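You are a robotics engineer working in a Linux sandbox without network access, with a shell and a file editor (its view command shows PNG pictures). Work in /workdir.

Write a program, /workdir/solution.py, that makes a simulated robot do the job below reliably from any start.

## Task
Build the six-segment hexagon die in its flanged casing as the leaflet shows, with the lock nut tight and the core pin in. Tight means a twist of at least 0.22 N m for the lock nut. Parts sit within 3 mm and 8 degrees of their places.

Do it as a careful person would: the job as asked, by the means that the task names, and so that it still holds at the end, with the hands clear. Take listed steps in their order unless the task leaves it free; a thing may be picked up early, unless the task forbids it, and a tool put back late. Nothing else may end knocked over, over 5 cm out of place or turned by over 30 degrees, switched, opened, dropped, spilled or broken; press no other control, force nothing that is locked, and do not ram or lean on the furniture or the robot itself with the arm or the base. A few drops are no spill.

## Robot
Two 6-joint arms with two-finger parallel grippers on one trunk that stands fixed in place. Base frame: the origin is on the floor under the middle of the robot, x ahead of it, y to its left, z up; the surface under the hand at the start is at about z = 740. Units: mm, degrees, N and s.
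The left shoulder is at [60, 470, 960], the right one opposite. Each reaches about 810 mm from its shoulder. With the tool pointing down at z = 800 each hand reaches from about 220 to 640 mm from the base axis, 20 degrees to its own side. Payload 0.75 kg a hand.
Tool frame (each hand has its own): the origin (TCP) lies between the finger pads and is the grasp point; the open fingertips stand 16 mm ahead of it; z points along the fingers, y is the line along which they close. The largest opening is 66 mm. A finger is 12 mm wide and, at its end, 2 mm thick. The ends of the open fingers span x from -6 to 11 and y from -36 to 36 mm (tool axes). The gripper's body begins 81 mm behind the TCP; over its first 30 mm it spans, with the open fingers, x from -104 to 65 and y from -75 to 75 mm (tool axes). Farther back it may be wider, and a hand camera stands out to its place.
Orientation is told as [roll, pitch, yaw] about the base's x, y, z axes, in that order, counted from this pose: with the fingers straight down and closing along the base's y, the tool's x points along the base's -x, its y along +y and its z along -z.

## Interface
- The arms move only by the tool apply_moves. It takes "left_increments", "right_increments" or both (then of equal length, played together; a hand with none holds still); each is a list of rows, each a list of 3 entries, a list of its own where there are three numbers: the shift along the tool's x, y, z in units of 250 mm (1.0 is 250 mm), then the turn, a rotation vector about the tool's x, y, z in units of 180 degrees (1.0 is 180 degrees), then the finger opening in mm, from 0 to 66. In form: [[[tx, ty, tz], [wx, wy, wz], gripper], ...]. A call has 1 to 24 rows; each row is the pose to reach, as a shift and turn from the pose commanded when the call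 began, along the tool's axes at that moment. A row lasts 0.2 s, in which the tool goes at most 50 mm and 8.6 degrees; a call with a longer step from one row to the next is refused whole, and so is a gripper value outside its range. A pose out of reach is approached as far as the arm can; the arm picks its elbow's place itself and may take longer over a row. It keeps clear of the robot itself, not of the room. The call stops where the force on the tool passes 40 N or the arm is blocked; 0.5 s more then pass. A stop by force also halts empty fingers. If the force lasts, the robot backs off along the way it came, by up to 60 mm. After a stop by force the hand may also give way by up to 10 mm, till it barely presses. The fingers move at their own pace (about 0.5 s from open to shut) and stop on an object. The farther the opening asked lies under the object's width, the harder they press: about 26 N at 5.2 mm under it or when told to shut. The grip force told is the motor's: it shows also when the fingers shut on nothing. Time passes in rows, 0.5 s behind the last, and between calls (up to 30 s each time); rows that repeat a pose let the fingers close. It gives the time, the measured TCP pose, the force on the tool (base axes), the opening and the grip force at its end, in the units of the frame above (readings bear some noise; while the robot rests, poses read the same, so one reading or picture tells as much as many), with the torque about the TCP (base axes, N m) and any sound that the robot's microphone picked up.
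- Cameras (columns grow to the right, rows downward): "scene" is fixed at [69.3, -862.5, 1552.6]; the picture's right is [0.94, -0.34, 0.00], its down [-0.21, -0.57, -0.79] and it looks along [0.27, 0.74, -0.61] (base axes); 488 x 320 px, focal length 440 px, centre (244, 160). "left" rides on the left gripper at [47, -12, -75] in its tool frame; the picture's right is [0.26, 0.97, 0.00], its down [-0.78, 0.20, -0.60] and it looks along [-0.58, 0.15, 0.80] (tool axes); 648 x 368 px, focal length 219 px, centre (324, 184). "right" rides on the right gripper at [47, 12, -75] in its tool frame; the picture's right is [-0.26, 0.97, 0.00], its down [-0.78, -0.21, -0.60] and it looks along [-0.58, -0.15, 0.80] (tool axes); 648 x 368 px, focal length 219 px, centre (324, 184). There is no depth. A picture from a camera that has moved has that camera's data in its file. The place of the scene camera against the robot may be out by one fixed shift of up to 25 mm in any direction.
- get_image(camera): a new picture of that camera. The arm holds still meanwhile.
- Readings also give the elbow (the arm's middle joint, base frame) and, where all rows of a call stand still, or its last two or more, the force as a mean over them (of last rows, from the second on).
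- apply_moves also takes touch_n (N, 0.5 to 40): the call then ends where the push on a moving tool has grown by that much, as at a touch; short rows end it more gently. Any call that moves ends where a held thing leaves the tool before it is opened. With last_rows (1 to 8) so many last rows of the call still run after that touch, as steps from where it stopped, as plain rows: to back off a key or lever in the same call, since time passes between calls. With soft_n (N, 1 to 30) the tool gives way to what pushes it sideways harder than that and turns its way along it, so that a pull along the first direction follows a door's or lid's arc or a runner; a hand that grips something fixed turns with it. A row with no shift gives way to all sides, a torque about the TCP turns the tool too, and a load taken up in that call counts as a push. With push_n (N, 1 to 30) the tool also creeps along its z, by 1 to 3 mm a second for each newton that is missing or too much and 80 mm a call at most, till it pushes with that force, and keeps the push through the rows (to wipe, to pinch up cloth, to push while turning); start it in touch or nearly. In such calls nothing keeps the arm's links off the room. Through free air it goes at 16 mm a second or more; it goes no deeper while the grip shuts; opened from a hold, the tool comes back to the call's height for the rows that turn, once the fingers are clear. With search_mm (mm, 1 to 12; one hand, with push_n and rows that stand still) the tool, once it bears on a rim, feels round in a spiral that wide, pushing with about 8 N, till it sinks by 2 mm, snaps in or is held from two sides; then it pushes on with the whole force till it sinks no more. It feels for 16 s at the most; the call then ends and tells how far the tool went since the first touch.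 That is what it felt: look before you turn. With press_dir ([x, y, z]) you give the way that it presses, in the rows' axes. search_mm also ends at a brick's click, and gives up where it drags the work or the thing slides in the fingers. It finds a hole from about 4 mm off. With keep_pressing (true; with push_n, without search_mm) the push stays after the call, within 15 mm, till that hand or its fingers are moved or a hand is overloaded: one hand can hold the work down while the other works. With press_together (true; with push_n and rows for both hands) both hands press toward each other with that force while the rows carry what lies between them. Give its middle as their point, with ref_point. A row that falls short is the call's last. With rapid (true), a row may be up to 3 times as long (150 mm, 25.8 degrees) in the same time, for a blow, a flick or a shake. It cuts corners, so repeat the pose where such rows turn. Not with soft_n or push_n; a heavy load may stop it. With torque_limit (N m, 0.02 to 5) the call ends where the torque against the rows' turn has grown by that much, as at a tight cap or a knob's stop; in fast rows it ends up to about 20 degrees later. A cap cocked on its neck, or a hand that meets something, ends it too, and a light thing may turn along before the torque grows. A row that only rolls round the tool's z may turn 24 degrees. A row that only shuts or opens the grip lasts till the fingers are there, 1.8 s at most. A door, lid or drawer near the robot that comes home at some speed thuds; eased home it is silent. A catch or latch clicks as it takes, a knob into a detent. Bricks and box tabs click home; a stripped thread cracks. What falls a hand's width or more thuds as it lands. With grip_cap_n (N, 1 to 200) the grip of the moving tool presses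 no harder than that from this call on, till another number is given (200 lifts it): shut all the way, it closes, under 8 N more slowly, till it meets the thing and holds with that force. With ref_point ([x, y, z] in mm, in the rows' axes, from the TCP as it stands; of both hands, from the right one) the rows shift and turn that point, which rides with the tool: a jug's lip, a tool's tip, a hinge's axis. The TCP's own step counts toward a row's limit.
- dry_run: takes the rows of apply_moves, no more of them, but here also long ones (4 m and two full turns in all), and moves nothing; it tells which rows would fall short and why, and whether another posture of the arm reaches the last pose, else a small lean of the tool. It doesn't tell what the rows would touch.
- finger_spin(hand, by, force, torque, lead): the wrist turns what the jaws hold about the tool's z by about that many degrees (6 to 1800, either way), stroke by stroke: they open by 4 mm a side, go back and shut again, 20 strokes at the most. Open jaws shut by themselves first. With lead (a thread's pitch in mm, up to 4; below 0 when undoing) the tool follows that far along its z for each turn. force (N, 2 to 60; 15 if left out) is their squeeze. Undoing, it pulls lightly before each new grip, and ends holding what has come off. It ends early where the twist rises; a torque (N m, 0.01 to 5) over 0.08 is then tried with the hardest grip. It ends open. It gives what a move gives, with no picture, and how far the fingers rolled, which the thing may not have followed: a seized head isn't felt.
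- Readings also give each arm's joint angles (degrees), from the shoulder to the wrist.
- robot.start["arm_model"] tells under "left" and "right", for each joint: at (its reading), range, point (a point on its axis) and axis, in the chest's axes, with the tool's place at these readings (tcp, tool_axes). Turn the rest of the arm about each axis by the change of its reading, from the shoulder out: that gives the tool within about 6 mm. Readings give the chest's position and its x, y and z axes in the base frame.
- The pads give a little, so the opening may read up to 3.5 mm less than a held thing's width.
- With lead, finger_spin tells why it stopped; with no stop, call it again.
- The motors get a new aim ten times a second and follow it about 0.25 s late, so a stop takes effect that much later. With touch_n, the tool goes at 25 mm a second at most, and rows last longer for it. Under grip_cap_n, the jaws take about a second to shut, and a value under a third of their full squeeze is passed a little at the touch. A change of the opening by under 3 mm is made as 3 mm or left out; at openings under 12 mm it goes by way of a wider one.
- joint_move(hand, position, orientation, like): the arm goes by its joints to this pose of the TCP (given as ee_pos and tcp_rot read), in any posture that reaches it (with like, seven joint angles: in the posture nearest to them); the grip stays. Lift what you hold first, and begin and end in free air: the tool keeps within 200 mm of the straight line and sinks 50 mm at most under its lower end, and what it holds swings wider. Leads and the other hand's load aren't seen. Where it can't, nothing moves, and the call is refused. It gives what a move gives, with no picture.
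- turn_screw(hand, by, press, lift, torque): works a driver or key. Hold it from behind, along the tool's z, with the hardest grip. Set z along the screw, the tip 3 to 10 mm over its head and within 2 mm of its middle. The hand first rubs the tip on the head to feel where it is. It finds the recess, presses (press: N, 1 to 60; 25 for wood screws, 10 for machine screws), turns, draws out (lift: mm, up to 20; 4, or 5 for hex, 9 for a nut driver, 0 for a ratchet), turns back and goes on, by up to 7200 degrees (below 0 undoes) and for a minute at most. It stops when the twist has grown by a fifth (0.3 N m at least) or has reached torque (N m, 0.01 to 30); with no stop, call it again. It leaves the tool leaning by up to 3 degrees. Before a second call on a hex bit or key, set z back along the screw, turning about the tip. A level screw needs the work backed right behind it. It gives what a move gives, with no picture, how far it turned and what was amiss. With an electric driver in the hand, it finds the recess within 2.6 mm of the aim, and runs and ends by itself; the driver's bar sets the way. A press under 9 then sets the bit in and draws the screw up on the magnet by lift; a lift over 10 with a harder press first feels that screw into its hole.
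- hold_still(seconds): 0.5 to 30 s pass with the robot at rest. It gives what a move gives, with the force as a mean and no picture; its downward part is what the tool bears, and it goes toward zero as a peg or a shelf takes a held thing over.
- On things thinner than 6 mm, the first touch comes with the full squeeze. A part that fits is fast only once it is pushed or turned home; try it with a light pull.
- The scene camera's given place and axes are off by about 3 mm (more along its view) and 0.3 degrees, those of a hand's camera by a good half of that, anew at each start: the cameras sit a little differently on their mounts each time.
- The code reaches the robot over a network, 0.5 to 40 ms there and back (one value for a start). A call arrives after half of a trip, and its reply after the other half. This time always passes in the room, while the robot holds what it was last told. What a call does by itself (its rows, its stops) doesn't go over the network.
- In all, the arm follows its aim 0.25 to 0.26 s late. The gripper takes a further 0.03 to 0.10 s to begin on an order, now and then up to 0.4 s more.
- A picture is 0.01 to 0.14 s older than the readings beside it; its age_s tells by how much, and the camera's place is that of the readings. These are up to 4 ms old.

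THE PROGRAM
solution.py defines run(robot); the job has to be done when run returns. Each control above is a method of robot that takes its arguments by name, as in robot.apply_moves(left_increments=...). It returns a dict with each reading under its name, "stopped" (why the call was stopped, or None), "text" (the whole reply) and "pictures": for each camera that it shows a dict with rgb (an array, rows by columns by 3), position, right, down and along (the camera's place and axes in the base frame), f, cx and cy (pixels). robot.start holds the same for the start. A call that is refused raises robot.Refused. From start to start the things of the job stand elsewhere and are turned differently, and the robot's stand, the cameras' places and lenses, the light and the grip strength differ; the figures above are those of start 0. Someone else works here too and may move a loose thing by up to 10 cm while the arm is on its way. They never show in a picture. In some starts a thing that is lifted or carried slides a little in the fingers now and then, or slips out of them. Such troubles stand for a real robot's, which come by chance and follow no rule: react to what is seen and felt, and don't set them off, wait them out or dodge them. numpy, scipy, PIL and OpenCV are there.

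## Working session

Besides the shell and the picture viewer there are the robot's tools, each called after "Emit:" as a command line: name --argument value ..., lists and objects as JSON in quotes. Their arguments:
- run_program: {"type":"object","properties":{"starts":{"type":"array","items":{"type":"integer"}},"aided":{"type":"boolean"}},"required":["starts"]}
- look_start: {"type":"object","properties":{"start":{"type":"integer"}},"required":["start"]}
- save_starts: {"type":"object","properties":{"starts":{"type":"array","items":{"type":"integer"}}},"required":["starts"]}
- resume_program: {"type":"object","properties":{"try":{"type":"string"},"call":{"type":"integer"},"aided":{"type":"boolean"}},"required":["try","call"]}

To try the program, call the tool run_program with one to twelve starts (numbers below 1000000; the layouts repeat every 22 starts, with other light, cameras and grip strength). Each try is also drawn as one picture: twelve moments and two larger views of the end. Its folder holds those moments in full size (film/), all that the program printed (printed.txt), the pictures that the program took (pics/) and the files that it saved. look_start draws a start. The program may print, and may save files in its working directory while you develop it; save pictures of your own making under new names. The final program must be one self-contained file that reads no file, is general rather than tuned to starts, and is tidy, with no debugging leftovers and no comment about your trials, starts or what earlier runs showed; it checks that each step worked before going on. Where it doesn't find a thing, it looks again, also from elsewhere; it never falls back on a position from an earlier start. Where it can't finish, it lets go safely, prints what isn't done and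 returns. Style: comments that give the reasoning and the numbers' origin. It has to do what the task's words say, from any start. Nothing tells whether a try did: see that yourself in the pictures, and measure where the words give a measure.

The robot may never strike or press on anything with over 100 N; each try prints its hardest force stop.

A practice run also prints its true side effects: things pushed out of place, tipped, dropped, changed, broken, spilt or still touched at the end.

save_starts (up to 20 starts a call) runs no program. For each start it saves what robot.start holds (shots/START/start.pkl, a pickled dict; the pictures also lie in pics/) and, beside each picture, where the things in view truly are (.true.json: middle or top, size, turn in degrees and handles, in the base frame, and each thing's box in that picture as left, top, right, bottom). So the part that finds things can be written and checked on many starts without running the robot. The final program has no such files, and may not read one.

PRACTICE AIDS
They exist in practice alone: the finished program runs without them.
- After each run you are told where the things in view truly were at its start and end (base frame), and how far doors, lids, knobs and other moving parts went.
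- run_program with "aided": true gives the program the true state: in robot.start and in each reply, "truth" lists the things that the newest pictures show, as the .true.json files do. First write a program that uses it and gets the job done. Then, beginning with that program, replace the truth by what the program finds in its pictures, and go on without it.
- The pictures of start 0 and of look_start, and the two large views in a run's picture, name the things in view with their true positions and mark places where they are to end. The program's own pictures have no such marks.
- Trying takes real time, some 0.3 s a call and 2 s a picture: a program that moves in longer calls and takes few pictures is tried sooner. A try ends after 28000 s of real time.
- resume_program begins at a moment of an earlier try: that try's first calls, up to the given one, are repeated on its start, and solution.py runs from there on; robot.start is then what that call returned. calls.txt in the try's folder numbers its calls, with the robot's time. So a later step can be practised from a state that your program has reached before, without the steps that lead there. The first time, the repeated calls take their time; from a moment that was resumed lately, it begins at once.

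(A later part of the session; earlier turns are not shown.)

```bash
cd /workdir && ls -la . src dev runs && cat src/10_base.py && cat src/20_arm.py && cat dev/exp1.py
```

```text
.:
total 56
drwxr-xr-x  9 agent agent  4096 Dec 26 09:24 .
drwxr-xr-x 22 root  root   4096 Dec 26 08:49 ..
drwxr-xr-x  2 agent agent  4096 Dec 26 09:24 dev
drwxr-xr-x  2 agent agent  4096 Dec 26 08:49 pics
drwxr-xr-x  7 agent agent  4096 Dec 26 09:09 runs
drwxr-xr-x 24 agent agent  4096 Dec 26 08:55 shots
-rw-r--r--  1 agent agent 14098 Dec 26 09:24 solution.py
drwxr-xr-x  2 agent agent  4096 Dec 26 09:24 src
drwxr-xr-x  3 agent agent  4096 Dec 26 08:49 start0
drwxr-xr-x  2 agent agent  4096 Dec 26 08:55 v

dev:
total 268704
drwxr-xr-x 2 agent agent      4096 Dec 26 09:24 .
drwxr-xr-x 9 agent agent      4096 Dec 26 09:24 ..
-rw-r--r-- 1 agent agent       553 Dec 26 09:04 an1.py
-rw-r--r-- 1 agent agent       716 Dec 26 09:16 an2.py
-rw-r--r-- 1 agent agent      1833 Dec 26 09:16 an3.py
-rw-r--r-- 1 agent agent      3178 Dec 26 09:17 an4.py
-rw-r--r-- 1 agent agent       872 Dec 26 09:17 an5.py
-rw-r--r-- 1 agent agent       580 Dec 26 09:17 an6.py
-rw-r--r-- 1 agent agent      1664 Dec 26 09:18 an7.py
-rw-r--r-- 1 agent agent      3202 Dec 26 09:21 an8.py
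-rw-r--r-- 1 agent agent      2148 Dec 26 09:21 an9.py
-rw-r--r-- 1 agent agent      1541 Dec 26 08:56 base0.py
-rw-r--r-- 1 agent agent      2227 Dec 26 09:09 base1.py
-rw-r--r-- 1 agent agent       914 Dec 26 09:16 blob0.py
-rw-r--r-- 1 agent agent 275035798 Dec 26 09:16 cal0.pkl
-rw-r--r-- 1 agent agent     18027 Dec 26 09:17 cal1.pkl
-rw-r--r-- 1 agent agent       368 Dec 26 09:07 crop.py
-rw-r--r-- 1 agent agent      1500 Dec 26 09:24 exp1.py
-rw-r--r-- 1 agent agent      1442 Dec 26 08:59 kin.py
-rw-r--r-- 1 agent agent       586 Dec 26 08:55 layouts.py
-rw-r--r-- 1 agent agent       706 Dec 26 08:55 mont.py
-rw-r--r-- 1 agent agent     10518 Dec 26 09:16 vis0.py

runs:
total 28
drwxr-xr-x 7 agent agent 4096 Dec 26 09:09 .
drwxr-xr-x 9 agent agent 4096 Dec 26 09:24 ..
drwxr-xr-x 3 agent agent 4096 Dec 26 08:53 002_start1
drwxr-xr-x 4 agent agent 4096 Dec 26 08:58 004_start0
drwxr-xr-x 4 agent agent 4096 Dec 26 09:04 005_start0
drwxr-xr-x 4 agent agent 4096 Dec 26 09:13 006_start14
drwxr-xr-x 4 agent agent 4096 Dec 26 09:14 006_start36

src:
total 24
drwxr-xr-x 2 agent agent  4096 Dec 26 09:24 .
drwxr-xr-x 9 agent agent  4096 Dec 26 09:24 ..
-rw-r--r-- 1 agent agent  2089 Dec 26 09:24 10_base.py
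-rw-r--r-- 1 agent agent 10509 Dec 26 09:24 20_arm.py
"""Builds the six-segment hexagon die: casing, ejector, segments, clamp ring, lock nut, core pin.

Units are mm and degrees; poses are 4 x 4 matrices, in the base frame unless said otherwise.
"""
import cv2
import numpy as np
from scipy.optimize import least_squares
from scipy.spatial.transform import Rotation

TABLE = 740.0                       # height of the bench, from the robot's description
UP = np.array([0.0, 0.0, 1.0])
DOWN = np.diag([-1.0, 1.0, -1.0])   # the tool's axes at roll = pitch = yaw = 0
RAD = np.pi / 180
norm = np.linalg.norm


class Trouble(Exception):
    """A step did not work; the caller may try it again."""


class Lost(Trouble):
    """The part has left the fingers."""


# ---------------------------------------------------------------------------- geometry

def rot(vector):
    return Rotation.from_rotvec(np.asarray(vector, float) * RAD).as_matrix()


def rotvec(R):
    return Rotation.from_matrix(R).as_rotvec() / RAD


def about(axis, angle):
    """Turn about the x, y or z axis (0, 1, 2)."""
    c, s = np.cos(angle * RAD), np.sin(angle * RAD)
    i, j = (axis + 1) % 3, (axis + 2) % 3
    R = np.eye(3)
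    R[i, i], R[i, j], R[j, i], R[j, j] = c, -s, s, c
    return R


def pose(p=(0, 0, 0), R=None):
    T = np.eye(4)
    T[:3, 3] = p
    if R is not None:
        T[:3, :3] = R
    return T


def inverse(T):
    return pose(-T[:3, :3].T @ T[:3, 3], T[:3, :3].T)


def apply(T, points):
    return np.asarray(points, float) @ T[:3, :3].T + T[:3, 3]


def step_pose(x):
    """The pose of a shift x[:3] and a rotation vector x[3:]."""
    return pose(x[:3], rot(x[3:]))


def pose_step(T):
    return np.r_[T[:3, 3], rotvec(T[:3, :3])]


def raised(T, height):
    return pose(height * UP) @ T


def wrap(angle, period=360.0):
    return (angle + period / 2) % period - period / 2


def heading(vector):
    return np.arctan2(vector[1], vector[0]) / RAD


def tool_axes(yaw, lean=0.0):
    """Fingers down and turned by yaw; lean swings them about their closing line, ahead if positive."""
    return about(2, yaw) @ about(1, -lean) @ DOWN


# ---------------------------------------------------------------------------- the arms

LINK_TO_TOOL = np.array([[0.0, 0, 1], [0, 1, 0], [-1, 0, 0]])
UPPER_ARM_KINK = 11.31              # the elbow stands 60 mm ahead of the 300 mm upper arm
# How far the true arm may differ from its readings (one standard deviation): six joint offsets,
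# the shoulder's shift and tilt, two link lengths, the droop of three joints per metre of lever,
# and the hand's shift and turn.
ARM_SPREAD = np.array([2, 2, 2, 4, 3, 2, 6, 6, 6, .4, .4, 2, 2, 1.5, 1.5, 1, 2, 2, 2, .3, .3, .3])


class Arm:
    """One arm: its kinematics, what has been learned about their errors, and its moves.

    Joint friction acts as a dead band: a joint comes to rest `slack` short of its aim, around
    a `sag` that gravity sets. Every aim is corrected for both.
    """

    def __init__(self, robot, name):
        self.robot, self.name = robot, name
        self.side = 1 if name == "left" else -1
        model = robot.start["arm_model"][name]
        points = np.array(model["point"])
        self.shoulder = points[1] + robot.start["chest position"]
        self.links = (norm(points[3] - points[1]), norm(points[5] - points[3]),
                      norm(model["tcp"] - points[5]))
        self.limits = np.array(model["range"])[[0, 1, 3, 4, 5, 6]]
        self.errors = np.zeros(len(ARM_SPREAD))
        self.slack = np.array([.2, .6, .4, .15, .15, .35])
        self.sag = np.zeros(6)
        self.grip = 66.0
        self.q = np.array(model["at"])[[0, 1, 3, 4, 5, 6]] * [-self.side, 1, 1, -self.side, 1, -self.side]
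        self.read(robot.start)
        self.aim = self.q.copy()
        camera = robot.start["pictures"][name]
        self.mount = inverse(self.forward(self.q)) @ camera_pose(camera)

    # -- kinematics; the left arm's mirrored joints are counted like the right arm's

    def forward(self, q, stretch=(0, 0)):
        upper, fore, hand = self.links
        a, b = (q[1] + UPPER_ARM_KINK) * RAD, (q[1] + q[2]) * RAD
        upper, fore = upper + stretch[0], fore + stretch[1]
        waist = about(2, q[0])
        wrist = waist @ [upper * np.sin(a) + fore * np.sin(b), 0, upper * np.cos(a) + fore * np.cos(b)]
        R = waist @ about(1, q[1] + q[2] - 90) @ about(0, q[3]) @ about(1, q[4]) @ about(0, q[5])
        return pose(self.shoulder + wrist + hand * R[:, 0], R @ LINK_TO_TOOL)

    def stretch(self, T):
        """Distance from the shoulder to the wrist."""
        return norm(T[:3, 3] - self.links[2] * T[:3, 2] - self.shoulder)

    def solve(self, T):
        """Joint angles for a pose, elbow up; beyond reach the arm just points there."""
        upper, fore, hand = self.links
        w = T[:3, 3] - hand * T[:3, 2] - self.shoulder
        bend = np.arccos(np.clip((w @ w - upper ** 2 - fore ** 2) / (2 * upper * fore), -1, 1))
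        a = np.arctan2(norm(w[:2]), w[2]) - np.arctan2(fore * np.sin(bend), upper + fore * np.cos(bend))
        q = [heading(w), a / RAD - UPPER_ARM_KINK, bend / RAD + UPPER_ARM_KINK]
        R = (about(2, q[0]) @ about(1, q[1] + q[2] - 90)).T @ T[:3, :3] @ LINK_TO_TOOL.T
        return np.array(q + [np.arctan2(R[1, 0], -R[2, 0]) / RAD, np.arccos(np.clip(R[0, 0], -1, 1)) / RAD,
                             np.arctan2(R[0, 1], R[0, 2]) / RAD])

    def true_pose(self, q=None, errors=None):
        """Where the tool truly is at these joint readings."""
        q = self.q if q is None else q
        e = self.errors if errors is None else errors
        lever = np.sin(np.array([q[1] + UPPER_ARM_KINK, q[1] + q[2], q[1] + q[2] + q[4]]) * RAD) * self.links
        bent = q + e[:6]
        bent[[1, 2, 4]] += e[13:16] * np.cumsum(lever[::-1])[::-1] / 1000
        T = self.forward(bent, e[11:13])
        tilt = about(0, e[9]) @ about(1, e[10])
        T = pose(self.shoulder + e[6:9] + tilt @ (T[:3, 3] - self.shoulder), tilt @ T[:3, :3])
        return T @ pose(e[16:19], about(0, e[19]) @ about(1, e[20]) @ about(2, e[21]))

    def joints_for(self, T):
        """The readings at which the tool truly is at T, or None if the arm can't work there."""
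        asked = T
        for _ in range(6):
            q = self.solve(asked)
            # The last 12 mm of reach are left for the sag and the dead band.
            if self.stretch(asked) > self.links[0] + self.links[1] - (12 if _ else -15):
                return None
            asked = self.forward(q) @ inverse(self.true_pose(q)) @ T
        inside = np.all(q > self.limits[:, 0] + 5) and np.all(q < self.limits[:, 1] - [5, 2, 5, 5, 5, 5])
        return q if inside and q[4] > 12 else None

    # -- moves

    def read(self, reply):
        self.reply = reply
        R = Rotation.from_euler("xyz", reply[self.name + "_tcp_rot"], degrees=True).as_matrix() @ DOWN
        q = self.solve(pose(reply[self.name + "_ee_pos"], R))
        self.q = self.q + wrap(q - self.q)
        self.q[5] = -self.side * reply[self.name + "_joint angles"][6] + wrap(
            q[5] + self.side * reply[self.name + "_joint angles"][6])
        self.opening = reply[self.name + "_opening"]

    def resync(self):
        """Give the arm a known aim again, where it stands; needed after a call that changed the aim."""
        self.aim = self.q - self.sag
        T = self.forward(self.aim)
        angles = Rotation.from_matrix(T[:3, :3] @ DOWN).as_euler("xyz", degrees=True)
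        try:
            self.read(self.robot.joint_move(hand=self.name, position=T[:3, 3].tolist(), orientation=angles.tolist()))
        except self.robot.Refused:
            pass                    # The aim is then off by the dead band at most, which `sag` takes up.

    def send(self, aims, **options):
        """Play these joint aims, one to a row; a step too long for a row is split."""
        poses, last = [], self.aim
        for aim in aims:
            step = pose_step(inverse(self.forward(last)) @ self.forward(aim))
            n = int(max(norm(step[:3]) / 46, norm(step[3:]) / 8.2)) + 1
            poses += [self.forward(last + (aim - last) * (k + 1) / n) for k in range(n)]
            last = aim
        origin = self.forward(self.aim)
        for i in range(0, len(poses), 20):      # 20 rows turn by less than half a circle
            steps = [pose_step(inverse(origin) @ T) for T in poses[i:i + 20]]
            rows = [[(s[:3] / 250).tolist(), (s[3:] / 180).tolist(), float(self.grip)] for s in steps]
            reply = self.robot.apply_moves(**{self.name + "_increments": rows}, **options)
            self.read(reply)
            origin = poses[i + len(rows) - 1]
            if reply["stopped"] or "short by" in reply["text"]:
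                self.resync()
                raise Trouble("the %s arm's move ended early (%s)" % (self.name, reply["stopped"] or "fell short"))
        self.aim = last

    def follow(self, path, hold=1):
        """Lead the joints through these readings, each aim set beyond its dead band."""
        start, last, aims = self.q, self.q, []
        aim, way = self.aim, np.zeros(6)
        for q in path:
            moving = np.abs(q - last) > .01
            way = np.where(moving, np.sign(q - last), way)
            aim = np.where(moving, q - self.sag + way * self.slack, aim)
            last = np.where(moving, q, last)
            aims.append(aim)
        self.send(aims + [aim] * hold)
        slid = (np.abs(self.q - start) > .12) & (way != 0)
        self.sag = np.where(slid, self.q - self.aim + way * self.slack, self.sag)

    def move(self, T, speed=200.0):
        """Go straight to the true pose T, easing out so that the joints don't coast."""
        goal = self.joints_for(T)
        if goal is None:
            raise Trouble("out of the %s arm's reach" % self.name)
        A, B = self.forward(self.q), self.forward(goal)
        swing = np.arccos(np.clip(A[:3, 2] @ B[:3, 2], -1, 1)) / RAD
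        roll = abs((goal - self.q) @ [-1, 0, 0, 0, 0, 1])
        rows = max(norm(B[:3, 3] - A[:3, 3]) / (.2 * speed), np.hypot(swing, roll) / 7.5)
        n = 3
        while True:
            pace = np.minimum(np.minimum(.5 * np.arange(1, n + 1), .06 * np.arange(n, 0, -1) ** 2), 1)
            if pace.sum() >= rows:
                break
            n += 1
        path = []
        for f in np.cumsum(pace) / pace.sum():
            # The roll is led as a joint, so it never takes the way through its end stop.
            z = (1 - f) * A[:3, 2] + f * B[:3, 2]
            z /= norm(z)
            y = np.cross(z, [1, 0, 0]) if abs(z[0]) < .8 else np.cross(z, [0, 1, 0])
            y /= norm(y)
            q = self.solve(pose((1 - f) * A[:3, 3] + f * B[:3, 3], np.c_[np.cross(y, z), y, z]))
            q[5] = (1 - f) * self.q[5] + f * goal[5]
            path.append(q)
        self.follow(path)

    def settle(self, T, within=.3, tries=5):
        """Creep to T. The last millimetre is left to the wrist and the shoulder, which step finest."""
        for _ in range(tries):
            now = self.true_pose()
            miss = np.r_[T[:3, 3] - now[:3, 3], rotvec(T[:3, :3] @ now[:3, :3].T)]
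            if norm(miss[:2]) < within and abs(miss[2]) < 1.5 * within and norm(miss[3:]) < .4 + within:
                return
            J = np.array([pose_step(pose(-now[:3, 3]) @ self.true_pose(self.q + d) @ inverse(now) @ pose(now[:3, 3]))
                          for d in np.eye(6) * .1]).T / .1
            step = np.linalg.solve(J, miss)
            few = np.zeros(6)
            few[[1, 3, 4, 5]] = np.linalg.solve(J[np.ix_([0, 1, 2, 5], [1, 3, 4, 5])], miss[[0, 1, 2, 5]])
            if norm((miss - J @ few)[3:]) < .35 + within / 2:
                step = few
            step[np.abs(step) < [.02, .025, .04, .035, .035, .15]] = 0
            self.follow([self.q + step * f for f in (.3, .7, 1)])

    def feel_friction(self):
        """Rock all joints slowly to and fro: where they lag behind tells their dead band and sag."""
        centre, lag = self.aim, []
        for start, end in ((0, -1.6), (-1.6, 1.6), (1.6, -1.6)):
            self.send([centre + start + (end - start) * f for f in (.25, .5, .7, .82, .91, .97, 1, 1)])
            lag.append(self.q - self.aim)
        self.slack = np.clip((lag[2] - lag[1]) / 2, .03, 1.3)
        self.sag = (lag[2] + lag[1]) / 2

    def fingers(self, opening):
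        self.grip = opening
        self.send([self.aim] * 4)


def camera_pose(picture):
    axes = np.c_[picture["right"], picture["down"], picture["along"]]
    return pose(picture["position"], Rotation.from_matrix(axes).as_matrix())


import pickle
def run(robot):
    arms=[Arm(robot,'left'),Arm(robot,'right')]; LOG=[]; out=open('log.txt','w')
    np.set_printoptions(precision=2,suppress=True,linewidth=200)
    def pic(a,tag):
        r=robot.get_image(camera=a.name); LOG.append((a.name,tag,r['pictures'][a.name],a.q.copy(),a.opening))
    park=lambda a: a.move(pose([260,a.side*430,1000],tool_axes(0)))
    for a in arms:
        a.resync(); park(a)
    for a in arms:
        s=a.side
        for i,(x,y,z,yaw,lean) in enumerate([(290,230,950,0,-5),(390,220,950,0,0),(490,170,940,0,12),(440,260,930,80,0),(420,150,930,-80,0),(380,50,920,-70,8),(330,60,900,-20,5)]):
            a.move(pose([x,s*y,z],tool_axes(s*yaw,lean))); pic(a,'survey')
        a.move(pose([330,0,850],tool_axes(-s*40))); a.feel_friction(); print(a.name,'slack',a.slack,'sag',a.sag,file=out)
        if robot.start['pictures']['scene']['position'][1]<0:
            rng=np.random.default_rng(0)
            for i in range(12):
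                T=pose(np.array([330,0,850])+rng.normal(size=3)*(1 if i%3 else 8),tool_axes(-s*40)); 
                if i%3==0: a.move(T)
                E=[]
                for k in range(5):
                    E.append((a.true_pose()[:3,3]-T[:3,3])); c=a.reply['clock']; a.settle(T,tries=1)
                    if a.reply['clock']==c: break
                print(i,*E,rotvec(a.true_pose()[:3,:3]@T[:3,:3].T),file=out)
        park(a)
    st={k:v for k,v in robot.start.items()}
    pickle.dump((st,LOG),open('log.pkl','wb'))
```

View /workdir/start0/pics/000_scene.png

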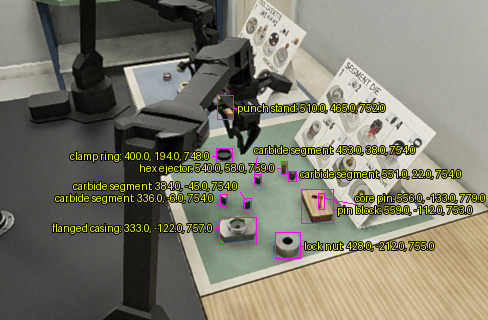

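Emit:
run_program --starts '[0,1,2,3,4,5,6,7,8,9,10]'

```text
start 0: the program ran to its end; ended at 242 s after 172 calls; force stops 0; side effects: none; picture: runs/007_start0/film.png
truly, at the start (base frame, mm): flanged casing middle [333.0, -122.0, 757.0], turned 169.0 degrees; hex ejector middle [540.0, 58.0, 759.0], turned 121.0 degrees; carbide segment middle [384.0, -45.0, 754.0], turned 35.0 degrees; carbide segment middle [460.0, 226.0, 754.0], turned -21.0 degrees; carbide segment middle [518.0, 276.0, 754.0], turned 130.0 degrees; carbide segment middle [551.0, 22.0, 754.0], turned 65.0 degrees; carbide segment middle [336.0, -6.0, 754.0], turned -152.0 degrees; carbide segment middle [453.0, 38.0, 754.0], turned 98.0 degrees; clamp ring middle [400.0, 194.0, 748.0], turned -173.0 degrees; core pin middle [556.0, -133.0, 779.0], turned -100.0 degrees; lock nut middle [428.0, -212.0, 755.0], turned 102.0 degrees; pin block middle [559.0, -112.0, 753.0], turned -100.0 degrees; blue piercing punch middle [510.0, 421.0, 779.0], turned -90.0 degrees; keeper disc middle [390.0, 475.0, 748.0], turned -75.0 degrees; thumb nut middle [285.0, 500.0, 748.0], turned -90.0 degrees; punch stand middle [510.0, 465.0, 752.0], turned -90.0 degrees
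truly, at the end (base frame, mm): flanged casing middle [333.0, -122.0, 757.0], turned 169.0 degrees; hex ejector middle [540.0, 58.0, 759.0], turned 121.0 degrees; carbide segment middle [384.0, -45.0, 754.0], turned 35.0 degrees; carbide segment middle [460.0, 226.0, 754.0], turned -21.0 degrees; carbide segment middle [518.0, 276.0, 754.0], turned 130.0 degrees; carbide segment middle [551.0, 22.0, 754.0], turned 65.0 degrees; carbide segment middle [336.0, -6.0, 754.0], turned -152.0 degrees; carbide segment middle [453.0, 38.0, 754.0], turned 98.0 degrees; clamp ring middle [400.0, 194.0, 748.0], turned -173.0 degrees; core pin middle [556.0, -133.0, 779.0], turned -100.0 degrees; lock nut middle [428.0, -212.0, 755.0], turned 102.0 degrees; thumb nut middle [285.0, 500.0, 748.0], turned -90.0 degrees; keeper disc middle [390.0, 475.0, 748.0], turned -75.0 degrees; blue piercing punch middle [510.0, 421.0, 779.0], turned -90.0 degrees; yellow hexagon punch middle [510.0, 465.0, 778.0], turned -90.0 degrees; red upsetting punch middle [510.0, 509.0, 779.0], turned -90.0 degrees

start 1: the program ran to its end; ended at 73 s after 44 calls; force stops 0; side effects: none; picture: runs/007_start1/film.png
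truly, at the start (base frame, mm): flanged casing middle [300.0, -90.0, 757.0], turned -22.0 degrees; hex ejector middle [465.0, -338.0, 759.0], turned -146.0 degrees; carbide segment middle [386.0, -155.0, 754.0], turned -82.0 degrees; carbide segment middle [270.0, 152.0, 754.0], turned 65.0 degrees; carbide segment middle [381.0, 140.0, 754.0], turned -172.0 degrees; carbide segment middle [473.0, 167.0, 754.0], turned -91.0 degrees; carbide segment middle [616.0, -126.0, 754.0], turned -23.0 degrees; carbide segment middle [395.0, 93.0, 754.0], turned 77.0 degrees; clamp ring middle [259.0, -248.0, 748.0], turned 107.0 degrees; core pin middle [490.0, -199.0, 779.0], turned -93.0 degrees; lock nut middle [416.0, 7.0, 755.0], turned 113.0 degrees; pin block middle [491.0, -178.0, 753.0], turned -93.0 degrees
truly, at the end (base frame, mm): flanged casing middle [300.0, -90.0, 757.0], turned -22.0 degrees; hex ejector middle [465.0, -338.0, 759.0], turned -146.0 degrees; carbide segment middle [386.0, -155.0, 754.0], turned -82.0 degrees; carbide segment middle [270.0, 152.0, 754.0], turned 65.0 degrees; carbide segment middle [381.0, 140.0, 754.0], turned -172.0 degrees; carbide segment middle [473.0, 167.0, 754.0], turned -91.0 degrees; carbide segment middle [616.0, -126.0, 754.0], turned -23.0 degrees; carbide segment middle [395.0, 93.0, 754.0], turned 77.0 degrees; clamp ring middle [259.0, -248.0, 748.0], turned 107.0 degrees; core pin middle [490.0, -199.0, 779.0], turned -93.0 degrees; lock nut middle [416.0, 7.0, 755.0], turned 113.0 degrees; keeper disc middle [390.0, 375.0, 748.0], turned -75.0 degrees; red upsetting punch middle [510.0, 409.0, 779.0], turned -90.0 degrees; yellow hexagon punch middle [510.0, 365.0, 778.0], turned -90.0 degrees; blue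 piercing punch middle [510.0, 321.0, 779.0], turned -90.0 degrees; punch stand middle [510.0, 365.0, 752.0], turned -90.0 degrees

start 2: the program ran to its end; ended at 72 s after 44 calls; force stops 0; side effects: none; picture: runs/007_start2/film.png
truly, at the start (base frame, mm): flanged casing middle [509.0, 43.0, 757.0], turned -76.0 degrees; hex ejector middle [467.0, -167.0, 759.0], turned -66.0 degrees; carbide segment middle [353.0, 124.0, 754.0], turned 9.0 degrees; carbide segment middle [454.0, 192.0, 754.0], turned 100.0 degrees; carbide segment middle [429.0, 82.0, 754.0], turned -157.0 degrees; carbide segment middle [530.0, 163.0, 754.0], turned 133.0 degrees; carbide segment middle [434.0, -11.0, 754.0], turned 137.0 degrees; clamp ring middle [603.0, -162.0, 748.0], turned 72.0 degrees; core pin middle [611.0, -87.0, 779.0], turned -91.0 degrees; lock nut middle [470.0, -108.0, 755.0], turned -1.0 degrees; blue piercing punch middle [560.0, 471.0, 779.0], turned -90.0 degrees; pin block middle [611.0, -66.0, 753.0], turned -91.0 degrees; yellow hexagon punch middle [560.0, 515.0, 778.0], turned -90.0 degrees; keeper disc middle [440.0, 525.0, 748.0], turned -75.0 degrees; thumb nut middle [335.0, 550.0, 748.0], turned -90.0 degrees; punch stand middle [560.0, 515.0, 752.0], turned -90.0 degrees
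truly, at the end (base frame, mm): flanged casing middle [509.0, 43.0, 757.0], turned -76.0 degrees; carbide segment middle [353.0, 124.0, 754.0], turned 9.0 degrees; carbide segment middle [454.0, 192.0, 754.0], turned 100.0 degrees; carbide segment middle [429.0, 82.0, 754.0], turned -157.0 degrees; carbide segment middle [642.0, 87.0, 754.0], turned 148.0 degrees; carbide segment middle [434.0, -11.0, 754.0], turned 137.0 degrees; clamp ring middle [603.0, -162.0, 748.0], turned 72.0 degrees; core pin middle [611.0, -87.0, 779.0], turned -91.0 degrees; lock nut middle [470.0, -108.0, 755.0], turned -1.0 degrees; thumb nut middle [335.0, 550.0, 748.0], turned -90.0 degrees; keeper disc middle [440.0, 525.0, 748.0], turned -75.0 degrees; blue piercing punch middle [560.0, 471.0, 779.0], turned -90.0 degrees; yellow hexagon punch middle [560.0, 515.0, 778.0], turned -90.0 degrees; red upsetting punch middle [560.0, 559.0, 779.0], turned -90.0 degrees; punch stand middle [560.0, 515.0, 752.0], turned -90.0 degrees; cassette base middle [465.0, 680.0, 769.0], turned -90.0 degrees

start 3: the program ran to its end; ended at 72 s after 44 calls; force stops 0; side effects: none; picture: runs/007_start3/film.png
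truly, at the start (base frame, mm): flanged casing middle [466.0, 270.0, 757.0], turned 159.0 degrees; hex ejector middle [464.0, -76.0, 759.0], turned -7.0 degrees; carbide segment middle [402.0, 65.0, 754.0], turned 76.0 degrees; carbide segment middle [447.0, 90.0, 754.0], turned 114.0 degrees; carbide segment middle [442.0, 46.0, 754.0], turned -82.0 degrees; carbide segment middle [496.0, 434.0, 754.0], turned 15.0 degrees; carbide segment middle [444.0, 130.0, 754.0], turned -168.0 degrees; carbide segment middle [616.0, 167.0, 754.0], turned 72.0 degrees; clamp ring middle [373.0, -44.0, 748.0], turned -4.0 degrees; core pin middle [575.0, -97.0, 779.0], turned -75.0 degrees; lock nut middle [525.0, 125.0, 755.0], turned 79.0 degrees; blue piercing punch middle [560.0, 521.0, 779.0], turned -90.0 degrees; keeper disc middle [440.0, 575.0, 748.0], turned -75.0 degrees; pin block middle [569.0, -76.0, 753.0], turned -75.0 degrees; punch stand middle [560.0, 565.0, 752.0], turned -90.0 degrees; red upsetting punch middle [560.0, 609.0, 779.0], turned -90.0 degrees
truly, at the end (base frame, mm): flanged casing middle [466.0, 270.0, 757.0], turned 159.0 degrees; hex ejector middle [464.0, -76.0, 759.0], turned -7.0 degrees; carbide segment middle [402.0, 65.0, 754.0], turned 76.0 degrees; carbide segment middle [447.0, 90.0, 754.0], turned 114.0 degrees; carbide segment middle [442.0, 46.0, 754.0], turned -82.0 degrees; carbide segment middle [496.0, 434.0, 754.0], turned 15.0 degrees; carbide segment middle [444.0, 130.0, 754.0], turned -168.0 degrees; carbide segment middle [616.0, 167.0, 754.0], turned 72.0 degrees; clamp ring middle [373.0, -44.0, 748.0], turned -4.0 degrees; core pin middle [575.0, -97.0, 779.0], turned -75.0 degrees; lock nut middle [525.0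, 125.0, 755.0], turned 79.0 degrees; keeper disc middle [440.0, 575.0, 748.0], turned -75.0 degrees; blue piercing punch middle [560.0, 521.0, 779.0], turned -90.0 degrees; yellow hexagon punch middle [560.0, 565.0, 778.0], turned -90.0 degrees; red upsetting punch middle [560.0, 609.0, 779.0], turned -90.0 degrees; punch stand middle [560.0, 565.0, 752.0], turned -90.0 degrees

start 4: the program ran to its end; ended at 237 s after 169 calls; force stops 0; side effects: none; picture: runs/007_start4/film.png
truly, at the start (base frame, mm): flanged casing middle [412.0, 99.0, 757.0], turned 22.0 degrees; hex ejector middle [348.0, 7.0, 759.0], turned 42.0 degrees; carbide segment middle [467.0, -3.0, 754.0], turned 7.0 degrees; carbide segment middle [475.0, -81.0, 754.0], turned -70.0 degrees; carbide segment middle [493.0, 271.0, 754.0], turned 162.0 degrees; carbide segment middle [501.0, -35.0, 754.0], turned -105.0 degrees; carbide segment middle [555.0, 141.0, 754.0], turned 90.0 degrees; carbide segment middle [528.0, 28.0, 754.0], turned -94.0 degrees; clamp ring middle [423.0, 274.0, 748.0], turned -134.0 degrees; core pin middle [631.0, -103.0, 779.0], turned -105.0 degrees; lock nut middle [314.0, -89.0, 755.0], turned 128.0 degrees; blue piercing punch middle [560.0, 471.0, 779.0], turned -90.0 degrees; keeper disc middle [440.0, 525.0, 748.0], turned -75.0 degrees; thumb nut middle [335.0, 550.0, 748.0], turned -90.0 degrees; yellow hexagon punch middle [560.0, 515.0, 778.0], turned -90.0 degrees; punch stand middle [560.0, 515.0, 752.0], turned -90.0 degrees
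truly, at the end (base frame, mm): flanged casing middle [412.0, 99.0, 757.0], turned 22.0 degrees; hex ejector middle [348.0, 7.0, 759.0], turned 42.0 degrees; carbide segment middle [467.0, -3.0, 754.0], turned 7.0 degrees; carbide segment middle [475.0, -81.0, 754.0], turned -70.0 degrees; carbide segment middle [493.0, 271.0, 754.0], turned 162.0 degrees; carbide segment middle [501.0, -35.0, 754.0], turned -105.0 degrees; carbide segment middle [555.0, 141.0, 754.0], turned 90.0 degrees; carbide segment middle [528.0, 28.0, 754.0], turned -94.0 degrees; clamp ring middle [423.0, 274.0, 748.0], turned -134.0 degrees; core pin middle [631.0, -103.0, 779.0], turned -105.0 degrees; lock nut middle [314.0, -89.0, 755.0], turned 128.0 degrees; thumb nut middle [335.0, 550.0, 748.0], turned -90.0 degrees; keeper disc middle [440.0, 525.0, 748.0], turned -75.0 degrees; blue piercing punch middle [560.0, 471.0, 779.0], turned -90.0 degrees; yellow hexagon punch middle [560.0, 515.0, 778.0], turned -90.0 degrees; red upsetting punch middle [560.0, 559.0, 779.0], turned -90.0 degrees

start 5: the program ran to its end; ended at 72 s after 44 calls; force stops 0; side effects: none; picture: runs/007_start5/film.png
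truly, at the start (base frame, mm): flanged casing middle [496.0, 108.0, 757.0], turned 79.0 degrees; hex ejector middle [624.0, -37.0, 759.0], turned 75.0 degrees; carbide segment middle [598.0, 193.0, 754.0], turned -144.0 degrees; carbide segment middle [285.0, 338.0, 754.0], turned 173.0 degrees; carbide segment middle [438.0, 259.0, 754.0], turned -152.0 degrees; carbide segment middle [362.0, 78.0, 754.0], turned -140.0 degrees; carbide segment middle [406.0, 47.0, 754.0], turned 173.0 degrees; carbide segment middle [427.0, 149.0, 754.0], turned 81.0 degrees; clamp ring middle [548.0, -6.0, 748.0], turned -27.0 degrees; core pin middle [631.0, -116.0, 779.0], turned -84.0 degrees; lock nut middle [369.0, -141.0, 755.0], turned 0.0 degrees; blue piercing punch middle [560.0, 471.0, 779.0], turned -90.0 degrees; yellow hexagon punch middle [560.0, 515.0, 778.0], turned -90.0 degrees; keeper disc middle [440.0, 525.0, 748.0], turned -75.0 degrees; punch stand middle [560.0, 515.0, 752.0], turned -90.0 degrees; red upsetting punch middle [560.0, 559.0, 779.0], turned -90.0 degrees
truly, at the end (base frame, mm): flanged casing middle [496.0, 108.0, 757.0], turned 79.0 degrees; hex ejector middle [624.0, -37.0, 759.0], turned 75.0 degrees; carbide segment middle [598.0, 193.0, 754.0], turned -144.0 degrees; carbide segment middle [285.0, 338.0, 754.0], turned 173.0 degrees; carbide segment middle [438.0, 259.0, 754.0], turned -152.0 degrees; carbide segment middle [362.0, 78.0, 754.0], turned -140.0 degrees; carbide segment middle [406.0, 47.0, 754.0], turned 173.0 degrees; carbide segment middle [427.0, 149.0, 754.0], turned 81.0 degrees; clamp ring middle [548.0, -6.0, 748.0], turned -27.0 degrees; core pin middle [631.0, -116.0, 779.0], turned -84.0 degrees; lock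 nut middle [369.0, -141.0, 755.0], turned 0.0 degrees; keeper disc middle [440.0, 525.0, 748.0], turned -75.0 degrees; blue piercing punch middle [560.0, 471.0, 779.0], turned -90.0 degrees; yellow hexagon punch middle [560.0, 515.0, 778.0], turned -90.0 degrees; red upsetting punch middle [560.0, 559.0, 779.0], turned -90.0 degrees; punch stand middle [560.0, 515.0, 752.0], turned -90.0 degrees

start 6: the program ran to its end; ended at 74 s after 44 calls; force stops 0; side effects: none; picture: runs/007_start6/film.png
truly, at the start (base frame, mm): flanged casing middle [518.0, 20.0, 757.0], turned -167.0 degrees; hex ejector middle [365.0, -138.0, 747.0], turned -37.0 degrees; carbide segment middle [326.0, -163.0, 754.0], turned 144.0 degrees; carbide segment middle [596.0, 5.0, 754.0], turned 25.0 degrees; carbide segment middle [440.0, 28.0, 754.0], turned -91.0 degrees; carbide segment middle [377.0, 42.0, 754.0], turned -31.0 degrees; carbide segment middle [324.0, -17.0, 754.0], turned 127.0 degrees; carbide segment middle [271.0, -88.0, 754.0], turned -128.0 degrees; clamp ring middle [382.0, -91.0, 748.0], turned -67.0 degrees; core pin middle [537.0, -162.0, 779.0], turned -53.0 degrees; lock nut middle [395.0, -209.0, 755.0], turned 95.0 degrees; pin block middle [525.0, -145.0, 753.0], turned -53.0 degrees
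truly, at the end (base frame, mm): flanged casing middle [518.0, 20.0, 757.0], turned -167.0 degrees; hex ejector middle [365.0, -138.0, 747.0], turned -37.0 degrees; carbide segment middle [326.0, -163.0, 754.0], turned 144.0 degrees; carbide segment middle [596.0, 5.0, 754.0], turned 25.0 degrees; carbide segment middle [440.0, 28.0, 754.0], turned -91.0 degrees; carbide segment middle [377.0, 42.0, 754.0], turned -31.0 degrees; carbide segment middle [324.0, -17.0, 754.0], turned 127.0 degrees; carbide segment middle [271.0, -88.0, 754.0], turned -128.0 degrees; clamp ring middle [382.0, -91.0, 748.0], turned -67.0 degrees; core pin middle [537.0, -162.0, 779.0], turned -53.0 degrees; lock nut middle [395.0, -209.0, 755.0], turned 95.0 degrees; keeper disc middle [390.0, 425.0, 748.0], turned -75.0 degrees; yellow hexagon punch middle [510.0, 415.0, 778.0], turned -90.0 degrees; red upsetting punch middle [510.0, 459.0, 779.0], turned -90.0 degrees; blue piercing punch middle [510.0, 371.0, 779.0], turned -90.0 degrees; punch stand middle [510.0, 415.0, 752.0], turned -90.0 degrees

start 7: the program ran to its end; ended at 73 s after 44 calls; force stops 0; side effects: none; picture: runs/007_start7/film.png
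truly, at the start (base frame, mm): flanged casing middle [455.0, -133.0, 757.0], turned -119.0 degrees; hex ejector middle [486.0, 4.0, 759.0], turned 109.0 degrees; carbide segment middle [555.0, -4.0, 754.0], turned -150.0 degrees; carbide segment middle [647.0, 92.0, 754.0], turned 164.0 degrees; carbide segment middle [293.0, 6.0, 754.0], turned -162.0 degrees; carbide segment middle [350.0, 144.0, 754.0], turned 61.0 degrees; carbide segment middle [604.0, -122.0, 754.0], turned -11.0 degrees; carbide segment middle [550.0, 36.0, 754.0], turned -136.0 degrees; clamp ring middle [393.0, 1.0, 748.0], turned -148.0 degrees; core pin middle [566.0, -267.0, 779.0], turned -81.0 degrees; lock nut middle [357.0, -234.0, 755.0], turned -99.0 degrees; pin block middle [563.0, -246.0, 753.0], turned -81.0 degrees
truly, at the end (base frame, mm): flanged casing middle [455.0, -133.0, 757.0], turned -119.0 degrees; hex ejector middle [486.0, 4.0, 759.0], turned 109.0 degrees; carbide segment middle [555.0, -4.0, 754.0], turned -150.0 degrees; carbide segment middle [647.0, 92.0, 754.0], turned 164.0 degrees; carbide segment middle [293.0, 6.0, 754.0], turned -162.0 degrees; carbide segment middle [350.0, 144.0, 754.0], turned 61.0 degrees; carbide segment middle [604.0, -122.0, 754.0], turned -11.0 degrees; carbide segment middle [550.0, 36.0, 754.0], turned -136.0 degrees; clamp ring middle [393.0, 1.0, 748.0], turned -148.0 degrees; core pin middle [566.0, -267.0, 779.0], turned -81.0 degrees; lock nut middle [357.0, -234.0, 755.0], turned -99.0 degrees; keeper disc middle [440.0, 425.0, 748.0], turned -75.0 degrees; red upsetting punch middle [560.0, 459.0, 779.0], turned -90.0 degrees; yellow hexagon punch middle [560.0, 415.0, 778.0], turned -90.0 degrees; blue piercing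 punch middle [560.0, 371.0, 779.0], turned -90.0 degrees; punch stand middle [560.0, 415.0, 752.0], turned -90.0 degrees

start 8: the program ran to its end; ended at 72 s after 44 calls; force stops 0; side effects: none; picture: runs/007_start8/film.png
truly, at the start (base frame, mm): flanged casing middle [513.0, 59.0, 757.0], turned 161.0 degrees; hex ejector middle [332.0, -240.0, 759.0], turned 27.0 degrees; carbide segment middle [306.0, 189.0, 754.0], turned -144.0 degrees; carbide segment middle [388.0, 233.0, 754.0], turned 166.0 degrees; carbide segment middle [338.0, 29.0, 754.0], turned -75.0 degrees; carbide segment middle [431.0, -33.0, 754.0], turned -102.0 degrees; carbide segment middle [421.0, 26.0, 754.0], turned -14.0 degrees; carbide segment middle [396.0, 146.0, 754.0], turned 38.0 degrees; clamp ring middle [566.0, 193.0, 748.0], turned 107.0 degrees; core pin middle [565.0, -152.0, 779.0], turned -114.0 degrees; lock nut middle [368.0, -129.0, 755.0], turned -177.0 degrees; pin block middle [574.0, -133.0, 753.0], turned -114.0 degrees; keeper disc middle [390.0, 475.0, 748.0], turned -75.0 degrees; thumb nut middle [285.0, 500.0, 748.0], turned -90.0 degrees; punch stand middle [510.0, 465.0, 752.0], turned -90.0 degrees
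truly, at the end (base frame, mm): flanged casing middle [513.0, 59.0, 757.0], turned 161.0 degrees; hex ejector middle [332.0, -240.0, 759.0], turned 27.0 degrees; carbide segment middle [306.0, 189.0, 754.0], turned -144.0 degrees; carbide segment middle [388.0, 233.0, 754.0], turned 166.0 degrees; carbide segment middle [338.0, 29.0, 754.0], turned -75.0 degrees; carbide segment middle [431.0, -33.0, 754.0], turned -102.0 degrees; carbide segment middle [421.0, 26.0, 754.0], turned -14.0 degrees; carbide segment middle [396.0, 146.0, 754.0], turned 38.0 degrees; clamp ring middle [566.0, 193.0, 748.0], turned 107.0 degrees; core pin middle [565.0, -152.0, 779.0], turned -114.0 degrees; lock nut middle [368.0, -129.0, 755.0], turned -177.0 degrees; blue piercing punch middle [510.0, 421.0, 779.0], turned -90.0 degrees; punch stand middle [510.0, 465.0, 752.0], turned -90.0 degrees

start 9: the program ran to its end; ended at 72 s after 44 calls; force stops 0; side effects: none; picture: runs/007_start9/film.png
truly, at the start (base frame, mm): flanged casing middle [323.0, 59.0, 757.0], turned 94.0 degrees; hex ejector middle [641.0, 28.0, 759.0], turned -46.0 degrees; carbide segment middle [558.0, 292.0, 754.0], turned 176.0 degrees; carbide segment middle [523.0, -160.0, 754.0], turned 18.0 degrees; carbide segment middle [430.0, -151.0, 754.0], turned 139.0 degrees; carbide segment middle [402.0, 196.0, 754.0], turned -176.0 degrees; carbide segment middle [415.0, -38.0, 754.0], turned 36.0 degrees; carbide segment middle [489.0, 124.0, 754.0], turned -101.0 degrees; clamp ring middle [364.0, -260.0, 748.0], turned 79.0 degrees; core pin middle [601.0, -202.0, 779.0], turned -106.0 degrees; lock nut middle [526.0, -29.0, 755.0], turned 43.0 degrees; pin block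 middle [607.0, -182.0, 753.0], turned -106.0 degrees; leaflet middle [775.0, -38.0, 873.0], turned -89.0 degrees; thumb nut middle [335.0, 450.0, 748.0], turned -90.0 degrees; blue piercing punch middle [560.0, 371.0, 779.0], turned -90.0 degrees; keeper disc middle [440.0, 425.0, 748.0], turned -75.0 degrees
truly, at the end (base frame, mm): flanged casing middle [323.0, 59.0, 757.0], turned 94.0 degrees; hex ejector middle [641.0, 28.0, 759.0], turned -46.0 degrees; carbide segment middle [558.0, 292.0, 754.0], turned 176.0 degrees; carbide segment middle [523.0, -160.0, 754.0], turned 18.0 degrees; carbide segment middle [430.0, -151.0, 754.0], turned 139.0 degrees; carbide segment middle [402.0, 196.0, 754.0], turned -176.0 degrees; carbide segment middle [415.0, -38.0, 754.0], turned 36.0 degrees; carbide segment middle [489.0, 124.0, 754.0], turned -101.0 degrees; clamp ring middle [364.0, -260.0, 748.0], turned 79.0 degrees; core pin middle [601.0, -202.0, 779.0], turned -106.0 degrees; lock nut middle [526.0, -29.0, 755.0], turned 43.0 degrees; keeper disc middle [440.0, 425.0, 748.0], turned -75.0 degrees; cassette base middle [465.0, 580.0, 769.0], turned -90.0 degrees; yellow hexagon punch middle [560.0, 415.0, 778.0], turned -90.0 degrees; red upsetting punch middle [560.0, 459.0, 779.0], turned -90.0 degrees; blue piercing punch middle [560.0, 371.0, 779.0], turned -90.0 degrees

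start 10: the program ran to its end; ended at 72 s after 44 calls; force stops 0; side effects: none; picture: runs/007_start10/film.png
truly, at the start (base frame, mm): flanged casing middle [447.0, 75.0, 757.0], turned -90.0 degrees; hex ejector middle [587.0, 0.0, 759.0], turned 132.0 degrees; carbide segment middle [613.0, 305.0, 754.0], turned 47.0 degrees; carbide segment middle [296.0, 285.0, 754.0], turned -110.0 degrees; carbide segment middle [453.0, 304.0, 754.0], turned -131.0 degrees; carbide segment middle [552.0, -8.0, 754.0], turned 159.0 degrees; carbide segment middle [605.0, 128.0, 754.0], turned -114.0 degrees; carbide segment middle [551.0, 170.0, 754.0], turned 10.0 degrees; clamp ring middle [346.0, 106.0, 748.0], turned 77.0 degrees; core pin middle [646.0, -62.0, 779.0], turned -94.0 degrees; lock nut middle [443.0, -45.0, 755.0], turned -111.0 degrees; blue piercing punch middle [560.0, 471.0, 779.0], turned -90.0 degrees; keeper disc middle [440.0, 525.0, 748.0], turned -75.0 degrees; thumb nut middle [335.0, 550.0, 748.0], turned -90.0 degrees; yellow hexagon punch middle [560.0, 515.0, 778.0], turned -90.0 degrees; punch stand middle [560.0, 515.0, 752.0], turned -90.0 degrees
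truly, at the end (base frame, mm): flanged casing middle [447.0, 75.0, 757.0], turned -90.0 degrees; hex ejector middle [587.0, 0.0, 759.0], turned 132.0 degrees; carbide segment middle [613.0, 305.0, 754.0], turned 47.0 degrees; carbide segment middle [296.0, 285.0, 754.0], turned -110.0 degrees; carbide segment middle [453.0, 304.0, 754.0], turned -131.0 degrees; carbide segment middle [552.0, -8.0, 754.0], turned 159.0 degrees; carbide segment middle [605.0, 128.0, 754.0], turned -114.0 degrees; carbide segment middle [551.0, 170.0, 754.0], turned 10.0 degrees; clamp ring middle [346.0, 106.0, 748.0], turned 77.0 degrees; core pin middle [646.0, -62.0, 779.0], turned -94.0 degrees; lock nut middle [443.0, -45.0, 755.0], turned -111.0 degrees; keeper disc middle [440.0, 525.0, 748.0], turned -75.0 degrees; blue piercing punch middle [560.0, 471.0, 779.0], turned -90.0 degrees; red upsetting punch middle [560.0, 559.0, 779.0], turned -90.0 degrees; punch stand middle [560.0, 515.0, 752.0], turned -90.0 degrees; cassette base middle [465.0, 680.0, 769.0], turned -90.0 degrees
```

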